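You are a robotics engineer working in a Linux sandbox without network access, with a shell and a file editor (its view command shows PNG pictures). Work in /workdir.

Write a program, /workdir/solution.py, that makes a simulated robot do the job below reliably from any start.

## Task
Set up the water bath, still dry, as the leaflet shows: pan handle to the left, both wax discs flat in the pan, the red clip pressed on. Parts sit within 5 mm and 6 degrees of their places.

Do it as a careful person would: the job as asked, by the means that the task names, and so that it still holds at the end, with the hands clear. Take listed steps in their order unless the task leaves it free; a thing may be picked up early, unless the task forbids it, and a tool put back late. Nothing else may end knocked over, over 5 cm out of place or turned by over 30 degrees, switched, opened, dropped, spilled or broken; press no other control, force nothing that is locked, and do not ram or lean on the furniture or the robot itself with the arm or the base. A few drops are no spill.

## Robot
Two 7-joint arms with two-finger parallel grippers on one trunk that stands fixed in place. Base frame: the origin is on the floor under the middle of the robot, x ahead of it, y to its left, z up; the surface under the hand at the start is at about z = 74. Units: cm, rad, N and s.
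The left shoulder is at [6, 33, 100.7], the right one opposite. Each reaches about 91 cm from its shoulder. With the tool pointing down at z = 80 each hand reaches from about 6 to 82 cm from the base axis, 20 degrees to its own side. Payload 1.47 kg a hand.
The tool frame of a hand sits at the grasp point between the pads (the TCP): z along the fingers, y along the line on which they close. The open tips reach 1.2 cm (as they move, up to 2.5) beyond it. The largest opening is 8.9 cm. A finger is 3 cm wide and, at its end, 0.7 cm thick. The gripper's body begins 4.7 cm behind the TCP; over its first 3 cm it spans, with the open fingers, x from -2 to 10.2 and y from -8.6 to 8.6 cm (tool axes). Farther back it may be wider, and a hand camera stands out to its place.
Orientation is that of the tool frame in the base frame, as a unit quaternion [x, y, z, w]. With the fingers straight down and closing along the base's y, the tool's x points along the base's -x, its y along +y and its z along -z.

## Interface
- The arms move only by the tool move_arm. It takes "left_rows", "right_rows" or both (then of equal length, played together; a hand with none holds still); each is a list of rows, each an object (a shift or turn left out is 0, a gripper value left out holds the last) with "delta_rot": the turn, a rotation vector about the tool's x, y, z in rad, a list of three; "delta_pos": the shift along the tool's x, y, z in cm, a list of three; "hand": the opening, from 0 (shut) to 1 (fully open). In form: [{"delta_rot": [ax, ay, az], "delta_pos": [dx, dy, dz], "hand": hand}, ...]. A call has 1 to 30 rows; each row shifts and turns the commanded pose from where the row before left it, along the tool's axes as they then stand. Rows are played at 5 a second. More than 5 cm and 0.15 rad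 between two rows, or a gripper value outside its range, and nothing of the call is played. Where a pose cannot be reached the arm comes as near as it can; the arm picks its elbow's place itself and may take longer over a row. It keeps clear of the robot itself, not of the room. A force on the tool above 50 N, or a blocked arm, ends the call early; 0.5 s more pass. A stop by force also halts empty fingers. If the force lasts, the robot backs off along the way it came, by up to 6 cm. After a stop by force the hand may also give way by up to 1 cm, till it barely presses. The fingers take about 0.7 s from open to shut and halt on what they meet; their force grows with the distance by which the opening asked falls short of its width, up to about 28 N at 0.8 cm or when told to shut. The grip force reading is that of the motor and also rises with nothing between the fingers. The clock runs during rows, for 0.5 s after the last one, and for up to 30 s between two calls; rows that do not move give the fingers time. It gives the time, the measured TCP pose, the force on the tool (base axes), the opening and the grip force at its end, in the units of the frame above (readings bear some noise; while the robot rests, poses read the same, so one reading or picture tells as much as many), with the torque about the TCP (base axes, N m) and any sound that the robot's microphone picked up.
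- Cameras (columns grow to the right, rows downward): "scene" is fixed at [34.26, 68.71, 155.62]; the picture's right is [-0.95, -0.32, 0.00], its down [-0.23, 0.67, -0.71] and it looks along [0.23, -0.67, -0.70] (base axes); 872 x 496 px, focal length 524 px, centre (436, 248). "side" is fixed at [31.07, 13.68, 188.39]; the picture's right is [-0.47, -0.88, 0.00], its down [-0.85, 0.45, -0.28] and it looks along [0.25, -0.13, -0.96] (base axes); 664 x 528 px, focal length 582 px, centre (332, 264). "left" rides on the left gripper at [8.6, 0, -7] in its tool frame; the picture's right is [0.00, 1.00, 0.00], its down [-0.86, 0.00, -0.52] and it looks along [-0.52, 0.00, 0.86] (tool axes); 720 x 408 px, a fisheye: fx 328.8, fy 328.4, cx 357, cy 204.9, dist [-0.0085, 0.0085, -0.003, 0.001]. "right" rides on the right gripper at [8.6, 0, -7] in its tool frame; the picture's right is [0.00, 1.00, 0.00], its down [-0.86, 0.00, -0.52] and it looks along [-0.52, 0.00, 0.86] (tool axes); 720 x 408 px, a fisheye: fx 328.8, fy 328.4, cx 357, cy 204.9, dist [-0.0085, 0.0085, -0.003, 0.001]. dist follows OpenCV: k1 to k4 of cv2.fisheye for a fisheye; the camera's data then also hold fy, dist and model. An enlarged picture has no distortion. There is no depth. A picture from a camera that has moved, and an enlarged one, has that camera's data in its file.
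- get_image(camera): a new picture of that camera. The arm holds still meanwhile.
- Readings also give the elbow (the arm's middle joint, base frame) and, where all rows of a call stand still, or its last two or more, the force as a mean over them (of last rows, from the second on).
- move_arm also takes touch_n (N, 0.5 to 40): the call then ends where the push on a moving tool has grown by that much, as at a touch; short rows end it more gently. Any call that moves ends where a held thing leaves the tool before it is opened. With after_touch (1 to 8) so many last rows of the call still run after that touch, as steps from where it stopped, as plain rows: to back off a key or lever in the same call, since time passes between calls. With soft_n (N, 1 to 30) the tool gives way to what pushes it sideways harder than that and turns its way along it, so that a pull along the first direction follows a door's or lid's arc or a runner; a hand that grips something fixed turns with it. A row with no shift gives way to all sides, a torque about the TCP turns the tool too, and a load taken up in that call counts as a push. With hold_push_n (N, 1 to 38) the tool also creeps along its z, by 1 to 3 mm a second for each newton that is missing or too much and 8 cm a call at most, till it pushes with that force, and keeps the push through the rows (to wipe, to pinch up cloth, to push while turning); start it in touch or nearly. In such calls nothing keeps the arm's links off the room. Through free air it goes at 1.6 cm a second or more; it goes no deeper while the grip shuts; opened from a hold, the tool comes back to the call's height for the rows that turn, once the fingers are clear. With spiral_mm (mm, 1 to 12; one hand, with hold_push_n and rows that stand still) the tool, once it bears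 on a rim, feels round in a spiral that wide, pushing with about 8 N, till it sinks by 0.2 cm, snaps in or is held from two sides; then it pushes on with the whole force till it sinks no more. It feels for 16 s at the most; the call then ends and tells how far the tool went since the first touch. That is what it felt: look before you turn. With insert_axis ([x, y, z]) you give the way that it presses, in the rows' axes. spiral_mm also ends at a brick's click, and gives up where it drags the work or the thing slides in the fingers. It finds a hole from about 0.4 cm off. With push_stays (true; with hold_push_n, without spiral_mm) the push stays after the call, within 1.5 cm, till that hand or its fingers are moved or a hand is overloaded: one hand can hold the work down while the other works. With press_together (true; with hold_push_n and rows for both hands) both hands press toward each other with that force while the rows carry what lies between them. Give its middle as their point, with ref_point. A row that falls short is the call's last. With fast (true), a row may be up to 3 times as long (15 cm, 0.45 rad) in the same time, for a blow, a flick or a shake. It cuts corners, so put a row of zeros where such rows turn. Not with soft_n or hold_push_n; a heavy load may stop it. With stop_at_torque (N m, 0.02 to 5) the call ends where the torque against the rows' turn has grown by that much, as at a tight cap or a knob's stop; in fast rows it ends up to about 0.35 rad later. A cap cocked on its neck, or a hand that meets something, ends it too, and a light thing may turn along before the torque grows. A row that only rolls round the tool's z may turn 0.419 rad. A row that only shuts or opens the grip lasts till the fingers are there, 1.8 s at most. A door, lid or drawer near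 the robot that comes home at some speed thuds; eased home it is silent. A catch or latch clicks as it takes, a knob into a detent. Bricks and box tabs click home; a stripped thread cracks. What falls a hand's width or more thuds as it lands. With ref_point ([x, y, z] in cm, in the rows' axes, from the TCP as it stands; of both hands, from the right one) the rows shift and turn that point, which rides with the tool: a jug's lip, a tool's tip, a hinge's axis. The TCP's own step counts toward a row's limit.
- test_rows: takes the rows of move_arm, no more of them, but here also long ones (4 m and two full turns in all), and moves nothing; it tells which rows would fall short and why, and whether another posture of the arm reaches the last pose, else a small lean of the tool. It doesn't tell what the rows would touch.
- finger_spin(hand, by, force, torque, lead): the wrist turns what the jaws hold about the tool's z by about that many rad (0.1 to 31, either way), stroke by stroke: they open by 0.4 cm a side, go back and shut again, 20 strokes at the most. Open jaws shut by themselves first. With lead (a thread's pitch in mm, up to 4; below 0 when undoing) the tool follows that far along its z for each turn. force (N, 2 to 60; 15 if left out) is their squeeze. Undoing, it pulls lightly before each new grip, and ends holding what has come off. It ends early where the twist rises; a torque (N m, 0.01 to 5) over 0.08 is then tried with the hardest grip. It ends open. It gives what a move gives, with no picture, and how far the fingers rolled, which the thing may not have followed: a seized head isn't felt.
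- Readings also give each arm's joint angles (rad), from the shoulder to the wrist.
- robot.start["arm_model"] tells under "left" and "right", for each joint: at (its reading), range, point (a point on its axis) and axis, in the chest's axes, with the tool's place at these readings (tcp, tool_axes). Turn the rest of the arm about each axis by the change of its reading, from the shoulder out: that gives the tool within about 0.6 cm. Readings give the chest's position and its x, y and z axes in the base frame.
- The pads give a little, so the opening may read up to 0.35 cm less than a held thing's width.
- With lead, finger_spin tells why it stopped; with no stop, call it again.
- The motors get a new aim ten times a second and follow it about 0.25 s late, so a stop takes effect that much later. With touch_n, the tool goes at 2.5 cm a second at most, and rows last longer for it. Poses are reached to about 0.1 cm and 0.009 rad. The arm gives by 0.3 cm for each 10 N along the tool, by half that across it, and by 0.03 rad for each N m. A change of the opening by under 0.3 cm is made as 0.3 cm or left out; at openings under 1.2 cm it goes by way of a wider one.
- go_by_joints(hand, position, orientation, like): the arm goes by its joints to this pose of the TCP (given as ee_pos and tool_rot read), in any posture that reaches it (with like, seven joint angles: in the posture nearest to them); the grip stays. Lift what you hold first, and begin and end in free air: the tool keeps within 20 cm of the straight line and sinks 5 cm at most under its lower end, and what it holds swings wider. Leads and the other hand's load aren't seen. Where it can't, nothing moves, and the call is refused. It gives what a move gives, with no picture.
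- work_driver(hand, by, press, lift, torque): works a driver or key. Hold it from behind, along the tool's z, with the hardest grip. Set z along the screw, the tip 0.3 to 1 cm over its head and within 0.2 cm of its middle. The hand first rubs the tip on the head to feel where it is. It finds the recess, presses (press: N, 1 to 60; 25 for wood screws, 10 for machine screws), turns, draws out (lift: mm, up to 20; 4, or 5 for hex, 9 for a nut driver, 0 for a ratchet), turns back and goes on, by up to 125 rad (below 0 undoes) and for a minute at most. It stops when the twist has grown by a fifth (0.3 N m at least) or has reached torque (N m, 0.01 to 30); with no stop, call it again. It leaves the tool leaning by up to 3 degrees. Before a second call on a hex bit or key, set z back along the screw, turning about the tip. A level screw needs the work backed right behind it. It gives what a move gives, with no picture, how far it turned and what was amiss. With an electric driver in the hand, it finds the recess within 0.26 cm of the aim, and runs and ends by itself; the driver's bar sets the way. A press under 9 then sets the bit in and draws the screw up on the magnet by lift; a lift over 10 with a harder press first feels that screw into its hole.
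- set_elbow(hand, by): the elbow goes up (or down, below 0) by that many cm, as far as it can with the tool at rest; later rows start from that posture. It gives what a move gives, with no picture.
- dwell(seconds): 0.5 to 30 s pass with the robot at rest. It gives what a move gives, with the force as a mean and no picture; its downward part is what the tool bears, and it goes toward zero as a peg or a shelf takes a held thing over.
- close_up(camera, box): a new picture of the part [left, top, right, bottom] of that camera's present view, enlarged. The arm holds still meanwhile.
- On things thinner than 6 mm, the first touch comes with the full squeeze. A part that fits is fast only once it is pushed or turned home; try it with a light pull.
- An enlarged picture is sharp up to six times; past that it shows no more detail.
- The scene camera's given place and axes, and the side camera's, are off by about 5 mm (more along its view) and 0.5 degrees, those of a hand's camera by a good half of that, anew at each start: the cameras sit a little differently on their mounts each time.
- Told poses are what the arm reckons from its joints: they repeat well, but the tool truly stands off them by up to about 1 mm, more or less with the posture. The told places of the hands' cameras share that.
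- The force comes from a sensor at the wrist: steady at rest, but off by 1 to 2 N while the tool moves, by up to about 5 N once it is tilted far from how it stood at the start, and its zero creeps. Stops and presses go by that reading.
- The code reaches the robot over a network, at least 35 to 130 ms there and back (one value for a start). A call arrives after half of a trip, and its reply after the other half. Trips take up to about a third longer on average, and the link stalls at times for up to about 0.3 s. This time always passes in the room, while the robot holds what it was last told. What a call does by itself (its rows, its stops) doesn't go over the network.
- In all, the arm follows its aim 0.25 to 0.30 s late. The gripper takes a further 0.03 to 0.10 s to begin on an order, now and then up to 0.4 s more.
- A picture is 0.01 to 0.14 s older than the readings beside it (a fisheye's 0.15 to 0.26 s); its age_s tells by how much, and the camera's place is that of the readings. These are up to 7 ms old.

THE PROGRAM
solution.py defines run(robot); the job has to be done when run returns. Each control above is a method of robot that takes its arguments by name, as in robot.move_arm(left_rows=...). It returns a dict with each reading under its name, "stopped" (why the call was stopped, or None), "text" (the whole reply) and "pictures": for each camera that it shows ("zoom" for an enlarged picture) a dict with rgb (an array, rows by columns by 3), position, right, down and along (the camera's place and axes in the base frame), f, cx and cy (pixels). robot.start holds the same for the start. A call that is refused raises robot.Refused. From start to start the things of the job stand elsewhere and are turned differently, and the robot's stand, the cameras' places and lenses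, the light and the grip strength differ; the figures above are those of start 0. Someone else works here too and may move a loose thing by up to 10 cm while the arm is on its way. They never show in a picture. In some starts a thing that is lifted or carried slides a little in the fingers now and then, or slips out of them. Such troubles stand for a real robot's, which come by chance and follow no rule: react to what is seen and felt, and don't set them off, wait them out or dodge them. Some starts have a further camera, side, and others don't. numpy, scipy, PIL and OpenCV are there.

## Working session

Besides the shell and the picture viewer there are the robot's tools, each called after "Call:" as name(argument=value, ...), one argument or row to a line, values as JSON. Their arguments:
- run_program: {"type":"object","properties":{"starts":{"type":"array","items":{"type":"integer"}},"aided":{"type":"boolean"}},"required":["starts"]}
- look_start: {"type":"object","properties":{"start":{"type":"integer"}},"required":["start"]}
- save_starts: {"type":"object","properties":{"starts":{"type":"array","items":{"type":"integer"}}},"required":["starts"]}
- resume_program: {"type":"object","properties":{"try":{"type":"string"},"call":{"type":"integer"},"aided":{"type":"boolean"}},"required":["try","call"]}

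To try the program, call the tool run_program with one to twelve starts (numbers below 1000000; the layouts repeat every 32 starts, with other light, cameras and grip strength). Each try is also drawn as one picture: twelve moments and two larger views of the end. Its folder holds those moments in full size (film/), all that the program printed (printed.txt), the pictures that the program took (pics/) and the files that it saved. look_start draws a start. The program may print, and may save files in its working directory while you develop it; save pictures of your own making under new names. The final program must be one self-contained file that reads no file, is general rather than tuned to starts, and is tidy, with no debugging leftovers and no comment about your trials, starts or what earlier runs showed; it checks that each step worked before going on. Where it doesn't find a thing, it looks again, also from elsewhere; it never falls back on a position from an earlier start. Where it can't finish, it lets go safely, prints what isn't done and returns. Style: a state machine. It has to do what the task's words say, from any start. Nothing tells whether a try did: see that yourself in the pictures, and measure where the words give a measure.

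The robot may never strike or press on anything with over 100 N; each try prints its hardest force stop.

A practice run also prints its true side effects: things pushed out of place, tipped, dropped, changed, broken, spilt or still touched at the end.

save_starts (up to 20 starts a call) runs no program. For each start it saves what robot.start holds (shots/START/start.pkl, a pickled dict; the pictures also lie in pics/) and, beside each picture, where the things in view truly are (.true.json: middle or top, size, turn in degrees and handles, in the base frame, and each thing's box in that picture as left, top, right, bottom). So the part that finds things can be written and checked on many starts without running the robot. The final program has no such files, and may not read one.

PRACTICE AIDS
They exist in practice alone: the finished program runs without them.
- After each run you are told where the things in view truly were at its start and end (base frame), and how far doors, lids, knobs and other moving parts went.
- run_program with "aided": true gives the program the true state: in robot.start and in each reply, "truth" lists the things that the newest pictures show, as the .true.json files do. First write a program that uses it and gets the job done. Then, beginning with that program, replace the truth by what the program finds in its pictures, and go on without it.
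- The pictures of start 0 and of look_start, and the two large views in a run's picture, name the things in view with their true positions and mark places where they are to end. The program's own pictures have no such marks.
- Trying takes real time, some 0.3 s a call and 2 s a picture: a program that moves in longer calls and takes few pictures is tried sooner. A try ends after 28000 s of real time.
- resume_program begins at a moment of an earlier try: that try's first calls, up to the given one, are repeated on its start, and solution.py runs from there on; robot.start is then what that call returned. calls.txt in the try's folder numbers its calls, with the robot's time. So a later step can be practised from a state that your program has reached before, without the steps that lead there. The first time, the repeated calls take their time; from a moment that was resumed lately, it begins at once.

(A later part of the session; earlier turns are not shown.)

View /workdir/tmp/m_x.png

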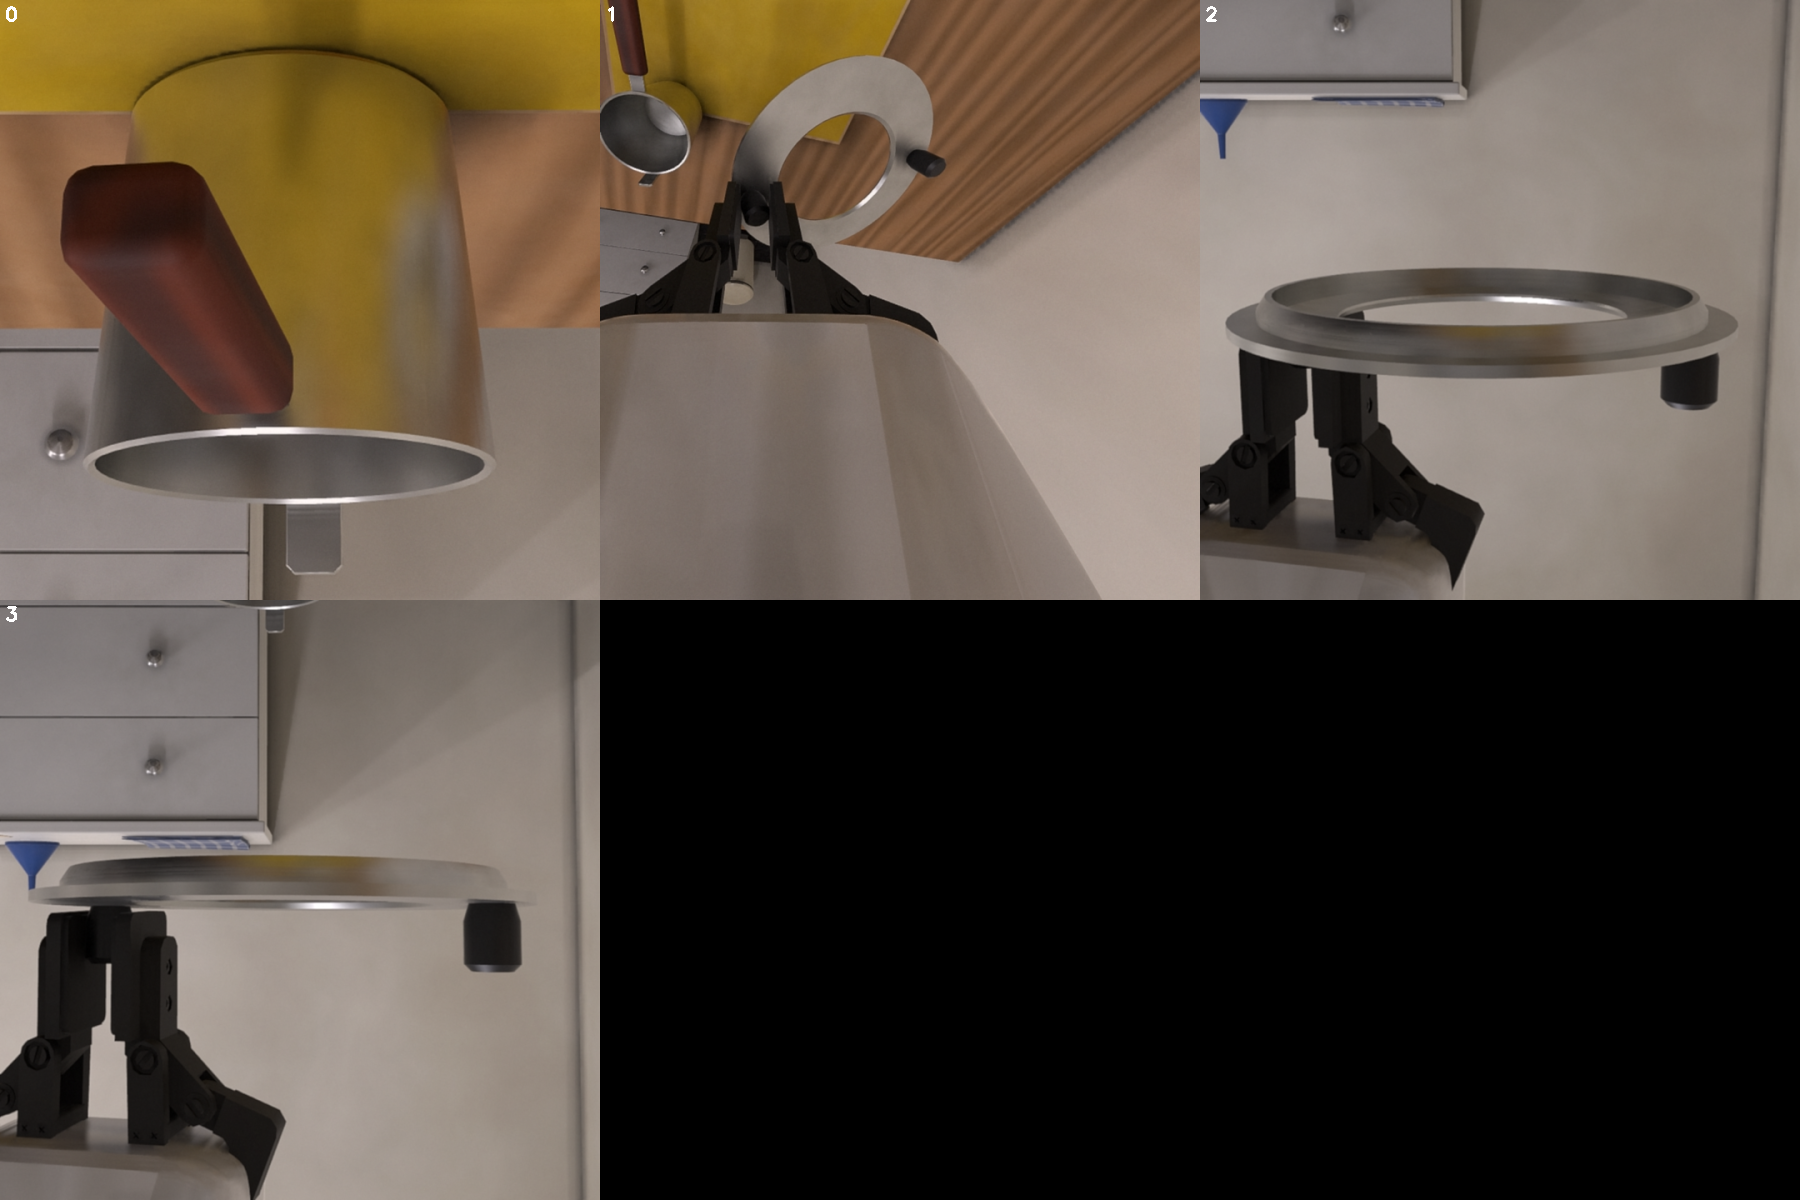

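```bash
cd /workdir; ls -la . src dev runs shots tmp 2>/dev/null | head -150; cat src/00_head.py; cat src/10_geometry.py
```

```text
.:
total 44
drwxr-xr-x  9 agent agent 4096 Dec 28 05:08 .
drwxr-xr-x 22 root  root  4096 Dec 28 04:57 ..
drwxr-xr-x  2 agent agent 4096 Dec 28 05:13 dev
drwxr-xr-x  2 agent agent 4096 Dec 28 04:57 pics
drwxr-xr-x  7 agent agent 4096 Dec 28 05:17 runs
drwxr-xr-x 14 agent agent 4096 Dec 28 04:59 shots
-rw-r--r--  1 agent agent 7026 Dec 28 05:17 solution.py
drwxr-xr-x  2 agent agent 4096 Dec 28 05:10 src
drwxr-xr-x  3 agent agent 4096 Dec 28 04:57 start0
drwxr-xr-x  2 agent agent 4096 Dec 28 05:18 tmp

dev:
total 52
drwxr-xr-x 2 agent agent 4096 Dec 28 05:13 .
drwxr-xr-x 9 agent agent 4096 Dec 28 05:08 ..
-rw-r--r-- 1 agent agent 4054 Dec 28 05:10 ba.py
-rw-r--r-- 1 agent agent 1485 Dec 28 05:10 ba0.py
-rw-r--r-- 1 agent agent 1093 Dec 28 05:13 ba1.py
-rw-r--r-- 1 agent agent 5343 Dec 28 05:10 base.py
-rw-r--r-- 1 agent agent 6139 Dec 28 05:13 models0.py
-rw-r--r-- 1 agent agent  706 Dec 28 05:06 mont.py
-rw-r--r-- 1 agent agent 1447 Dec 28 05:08 ortho.py
-rw-r--r-- 1 agent agent 1063 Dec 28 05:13 t1.py
-rw-r--r-- 1 agent agent  196 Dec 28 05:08 tools.py

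runs:
total 28
drwxr-xr-x 7 agent agent 4096 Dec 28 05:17 .
drwxr-xr-x 9 agent agent 4096 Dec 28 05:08 ..
drwxr-xr-x 4 agent agent 4096 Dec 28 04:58 001_start0
drwxr-xr-x 4 agent agent 4096 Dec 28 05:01 003_start0
drwxr-xr-x 4 agent agent 4096 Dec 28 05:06 004_start0
drwxr-xr-x 4 agent agent 4096 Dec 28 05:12 005_start0
drwxr-xr-x 4 agent agent 4096 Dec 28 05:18 006_start0

shots:
total 56
drwxr-xr-x 14 agent agent 4096 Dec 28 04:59 .
drwxr-xr-x  9 agent agent 4096 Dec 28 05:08 ..
drwxr-xr-x  3 agent agent 4096 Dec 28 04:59 0
drwxr-xr-x  3 agent agent 4096 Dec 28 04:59 1
drwxr-xr-x  3 agent agent 4096 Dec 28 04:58 10
drwxr-xr-x  3 agent agent 4096 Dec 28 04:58 11
drwxr-xr-x  3 agent agent 4096 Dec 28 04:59 2
drwxr-xr-x  3 agent agent 4096 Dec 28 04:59 3
drwxr-xr-x  3 agent agent 4096 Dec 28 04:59 4
drwxr-xr-x  3 agent agent 4096 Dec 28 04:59 5
drwxr-xr-x  3 agent agent 4096 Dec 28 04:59 6
drwxr-xr-x  3 agent agent 4096 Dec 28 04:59 7
drwxr-xr-x  3 agent agent 4096 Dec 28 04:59 8
drwxr-xr-x  3 agent agent 4096 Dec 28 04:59 9

src:
total 32
drwxr-xr-x 2 agent agent 4096 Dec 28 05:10 .
drwxr-xr-x 9 agent agent 4096 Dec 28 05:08 ..
-rw-r--r-- 1 agent agent  498 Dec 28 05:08 00_head.py
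-rw-r--r-- 1 agent agent 9694 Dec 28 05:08 10_geometry.py
-rw-r--r-- 1 agent agent 7447 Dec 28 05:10 30_edges.py

tmp:
total 42584
drwxr-xr-x 2 agent agent    4096 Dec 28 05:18 .
drwxr-xr-x 9 agent agent    4096 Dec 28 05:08 ..
-rw-r--r-- 1 agent agent 1401265 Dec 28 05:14 a.png
-rw-r--r-- 1 agent agent   17021 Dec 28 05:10 ba0.pkl
-rw-r--r-- 1 agent agent   22426 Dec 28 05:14 ba1.pkl
-rw-r--r-- 1 agent agent 1034173 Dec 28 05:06 m_block.png
-rw-r--r-- 1 agent agent 1941058 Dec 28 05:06 m_clip.png
-rw-r--r-- 1 agent agent 2269906 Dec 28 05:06 m_collar.png
-rw-r--r-- 1 agent agent 1202130 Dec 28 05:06 m_disc.png
-rw-r--r-- 1 agent agent 1723693 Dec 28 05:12 m_fingleft.png
-rw-r--r-- 1 agent agent 1635974 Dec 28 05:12 m_fingleftz.png
-rw-r--r-- 1 agent agent 1859502 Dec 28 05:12 m_fingright.png
-rw-r--r-- 1 agent agent 1791399 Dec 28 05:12 m_fingrightz.png
-rw-r--r-- 1 agent agent 2526653 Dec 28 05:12 m_grip.png
-rw-r--r-- 1 agent agent 1178278 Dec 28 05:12 m_held.png
-rw-r--r-- 1 agent agent 1122911 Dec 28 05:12 m_heldz.png
-rw-r--r-- 1 agent agent 2509284 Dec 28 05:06 m_pan.png
-rw-r--r-- 1 agent agent 2344851 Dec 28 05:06 m_pot.png
-rw-r--r-- 1 agent agent 2177523 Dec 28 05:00 m_scene0.png
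-rw-r--r-- 1 agent agent 2164293 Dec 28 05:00 m_scene1.png
-rw-r--r-- 1 agent agent 1990760 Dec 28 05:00 m_side0.png
-rw-r--r-- 1 agent agent 1906367 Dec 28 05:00 m_side1.png
-rw-r--r-- 1 agent agent 2015468 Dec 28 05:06 m_tab.png
-rw-r--r-- 1 agent agent 2084950 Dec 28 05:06 m_thermo.png
-rw-r--r-- 1 agent agent 2067957 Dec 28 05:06 m_trivet.png
-rw-r--r-- 1 agent agent  971504 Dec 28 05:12 m_under.png
-rw-r--r-- 1 agent agent 2139140 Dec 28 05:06 m_warmer.png
-rw-r--r-- 1 agent agent 1440207 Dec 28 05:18 m_x.png
"""Set up the water bath as its leaflet shows it.

The parts are found by fitting edge models to close-ups of the hand cameras.  Grasps and
places are chosen against a collision and reach model, and a state machine puts the parts
on in the leaflet's order, checking each one.  Units: cm, N, rad.
"""
import itertools
from dataclasses import dataclass, field

import cv2
import numpy as np
from scipy import ndimage
from scipy.spatial import ConvexHull
from scipy.spatial.transform import Rotation


# ---------------------------------------------------------------------------------------------
# Poses and solids
# ---------------------------------------------------------------------------------------------

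EX, EY, EZ = np.eye(3)
DEG = np.pi / 180


def unit(v):
    v = np.asarray(v, float)
    return v / np.maximum(np.linalg.norm(v, axis=-1, keepdims=True), 1e-12)


def wrap(angle, period=2 * np.pi):
    return (angle + period / 2) % period - period / 2


def turn(rotvec):
    return Rotation.from_rotvec(rotvec).as_matrix()


def rotvec(R):
    return Rotation.from_matrix(R).as_rotvec()


def turn_onto(a, b):
    """The smallest rotation that takes direction a to direction b."""
    axis = np.cross(a, b)
    if np.linalg.norm(axis) < 1e-9:
        axis = np.cross(a, EX if abs(a[0]) < 0.9 else EY)
    return turn(unit(axis) * angle_between(a, b))


def angle_between(a, b):
    return np.arccos(np.clip(np.sum(unit(a) * unit(b), axis=-1), -1, 1))


def pose(p=(0, 0, 0), R=None):
    T = np.eye(4)
    T[:3, 3] = p
    if R is not None:
        T[:3, :3] = R
    return T


def inverse(T):
    return pose(-T[:3, :3].T @ T[:3, 3], T[:3, :3].T)


def apply(T, points):
    return np.asarray(points, float) @ T[:3, :3].T + T[:3, 3]


def shifted(T, shift):
    return pose(T[:3, 3] + shift, T[:3, :3])


def nudged(T, step, about):
    """T shifted by step[:3] and turned by step[3:] about a point."""
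    R = turn(step[3:])
    return pose(about + step[:3] + R @ (T[:3, 3] - about), R @ T[:3, :3])


def heading(T):
    return np.arctan2(T[1, 0], T[0, 0])


def tilt(T):
    return angle_between(T[:3, 2], EZ)


def ring_points(count):
    a = np.arange(count) * 2 * np.pi / count
    return np.stack([np.cos(a), np.sin(a), 0 * a], axis=1)


def edge_rows(points, tangent, face_a, face_b, crease):
    """Edge samples as rows: point, tangent, the normals of both faces, and whether the edge
    shows where it is no outline."""
    columns = [np.broadcast_to(c, np.shape(points)) for c in (points, tangent, face_a, face_b)]
    return np.hstack(columns + [np.full((len(points), 1), float(crease))])


def line_points(a, b, spacing):
    count = max(1, int(np.linalg.norm(b - a) / spacing + 0.37))
    return a + np.outer((np.arange(count) + 0.5) / count, b - a)


class Tube:
    """A hollow or full cylinder along z.  `rims` names the circles that show as edges: outer
    (o) or inner (i), top (t) or bottom (b)."""

    def __init__(self, inner, outer, z0, z1, at=(0, 0), rims="ot ob it ib", sides=True):
        self.inner, self.outer, self.z0, self.z1 = inner, outer, z0, z1
        self.at = np.array([at[0], at[1], 0.0])
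        self.rims, self.sides = rims.split(), sides

    def edges(self, spacing):
        rows = []
        for rim in self.rims:
            radius, side = (self.outer, 1) if rim[0] == "o" else (self.inner, -1)
            z, face = (self.z1, EZ) if rim[1] == "t" else (self.z0, -EZ)
            if radius > 0:
                out = ring_points(max(12, int(2 * np.pi * radius / spacing + 0.37)))
                rows.append(edge_rows(self.at + radius * out + z * EZ, np.cross(EZ, out),
                                      face, side * out, True))
        if self.sides:
            half = turn(EZ * np.pi / 64)
            for out in ring_points(64):
                foot = self.at + self.outer * out
                line = line_points(foot + self.z0 * EZ, foot + self.z1 * EZ, spacing)
                rows.append(edge_rows(line, EZ, half @ out, half.T @ out, False))
        return rows

    def distance(self, points):
        r = np.hypot(points[..., 0] - self.at[0], points[..., 1] - self.at[1])
        dr = np.maximum(r - self.outer, self.inner - r) if self.inner else r - self.outer
        dz = np.maximum(points[..., 2] - self.z1, self.z0 - points[..., 2])
        return np.hypot(np.maximum(dr, 0), np.maximum(dz, 0)) + np.minimum(np.maximum(dr, dz), 0)

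    def blocks(self, points, eye, grow):
        """Which of the lines from the points to the eye pass through the solid."""
        start, way = points - self.at, eye - points
        dz = np.where(np.abs(way[:, 2]) < 1e-9, 1e-9, way[:, 2])
        ta, tb = (self.z0 - grow - start[:, 2]) / dz, (self.z1 + grow - start[:, 2]) / dz
        a = np.sum(way[:, :2] ** 2, axis=1) + 1e-12
        mid = -np.sum(way[:, :2] * start[:, :2], axis=1) / a
        miss = np.sum((start[:, :2] + mid[:, None] * way[:, :2]) ** 2, axis=1)
        half = np.sqrt(np.maximum((self.outer + grow) ** 2 - miss, 0) / a)
        near = np.maximum(np.maximum(np.minimum(ta, tb), mid - half), 0)
        far = np.minimum(np.minimum(np.maximum(ta, tb), mid + half), 1)
        if not self.inner:
            return near < far
        half = np.sqrt(np.maximum((self.inner - grow) ** 2 - miss, 0) / a)
        return (near < far) & ((near < mid - half) | (far > mid + half))

    def skin(self, spacing):
        levels = np.linspace(self.z0, self.z1, int((self.z1 - self.z0) / spacing) + 2)
        radii = np.linspace(self.inner, self.outer, int((self.outer - self.inner) / spacing) + 2)
        circles = [(self.outer, z) for z in levels]
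        circles += [(r, z) for r in radii[:-1] for z in (self.z0, self.z1)]
        return np.vstack([self.at + r * ring_points(int(2 * np.pi * r / spacing) + 4) + z * EZ
                          for r, z in circles])


class Hull:
    """The convex hull of some corners.  `shows` is "all", "outline" or "none"."""

    def __init__(self, corners, shows="all"):
        self.hull = ConvexHull(np.asarray(corners, float))
        self.planes = np.unique(np.round(self.hull.equations, 6), axis=0)
        self.shows = shows

    def _lines(self):
        hull = self.hull
        for i, (triangle, neighbours) in enumerate(zip(hull.simplices, hull.neighbors)):
            for k, j in enumerate(neighbours):
                na, nb = hull.equations[i, :3], hull.equations[j, :3]
                if i < j and na @ nb < 0.9999:
                    ends = sorted(np.delete(triangle, k))
                    yield ends, na, nb

    def edges(self, spacing):
        rows = []
        if self.shows != "none":
            for ends, na, nb in sorted(self._lines(), key=lambda line: line[0]):
                a, b = self.hull.points[ends]
                if np.linalg.norm(b - a) > spacing / 2:
                    rows.append(edge_rows(line_points(a, b, spacing), unit(b - a), na, nb,
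                                          self.shows == "all" and na @ nb < 0.6))
        return rows

    def distance(self, points):
        return np.max(points @ self.planes[:, :3].T + self.planes[:, 3], axis=-1)

    def blocks(self, points, eye, grow):
        height = points @ self.planes[:, :3].T + self.planes[:, 3] - grow
        rate = (eye - points) @ self.planes[:, :3].T
        t = -height / np.where(np.abs(rate) < 1e-9, 1e-9, rate)
        leaving = rate > -1e-9
        near = np.maximum(np.where(leaving, 0, t).max(axis=1), 0)
        far = np.minimum(np.where(leaving, t, 1).min(axis=1), 1)
        return near < far

    def skin(self, spacing):
        points = [self.hull.points[self.hull.vertices]]
        points += [line_points(*self.hull.points[ends], spacing) for ends, _, _ in self._lines()]
        for a, b, c in self.hull.points[self.hull.simplices]:
            n = int(np.sqrt(np.linalg.norm(np.cross(b - a, c - a))) / spacing) + 1
            points += [[a + (b - a) * i / n + (c - a) * j / n]
                       for i in range(1, n) for j in range(1, n - i + 1)]
        return np.vstack(points)


def box_corners(x, y, z):
    return np.array(list(itertools.product(x, y, z)), float)


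def box(x, y, z, shows="all", bevel=0.0, yaw=0.0):
    """A box between pairs of limits, its edges cut back by `bevel`, turned about z."""
    if bevel:
        limits = np.sort([x, y, z], axis=1)
        inset = limits + [bevel, -bevel]
        corners = np.vstack([box_corners(*[limits[k] if k == axis else inset[k] for k in range(3)])
                             for axis in range(3)])
    else:
        corners = box_corners(x, y, z)
    return Hull(corners @ turn(EZ * yaw).T, shows)


def prism(outline, z0, z1, shows="all"):
    return Hull([(x, y, z) for x, y in outline for z in (z0, z1)], shows)


def both(value):
    return -value, value


class Shape:
    """A rigid thing: solids in its own frame, with samples of its edges and of its skin."""

    def __init__(self, solids, spacing=0.4, marks=()):
        self.solids = solids
        rows = [r for solid in list(solids) + list(marks) for r in solid.edges(spacing)]
        self.edges = np.vstack(rows) if rows else np.zeros((0, 13))
        self._skin = None
        outline = np.vstack([solid.skin(4.0) for solid in solids])
        self.centre = (outline.min(axis=0) + outline.max(axis=0)) / 2
        self.radius = np.linalg.norm(outline - self.centre, axis=1).max() * 1.05

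    @property
    def skin(self):
        if self._skin is None:
            spacing = np.clip(self.radius / 7, 0.5, 1.2)
            self._skin = np.vstack([solid.skin(spacing) for solid in self.solids])
        return self._skin

    def distance(self, points):
        return np.min([solid.distance(points) for solid in self.solids], axis=0)

    def blocks(self, points, eye, grow):
        way = eye - points
        along = np.clip(np.sum((self.centre - points) * way, axis=1) / np.sum(way ** 2, axis=1), 0, 1)
        near = np.linalg.norm(points + along[:, None] * way - self.centre, axis=1) < self.radius + grow
        hidden = np.zeros(len(points), bool)
        if near.any():
            hidden[near] = np.any([s.blocks(points[near], eye, grow) for s in self.solids], axis=0)
        return hidden
```

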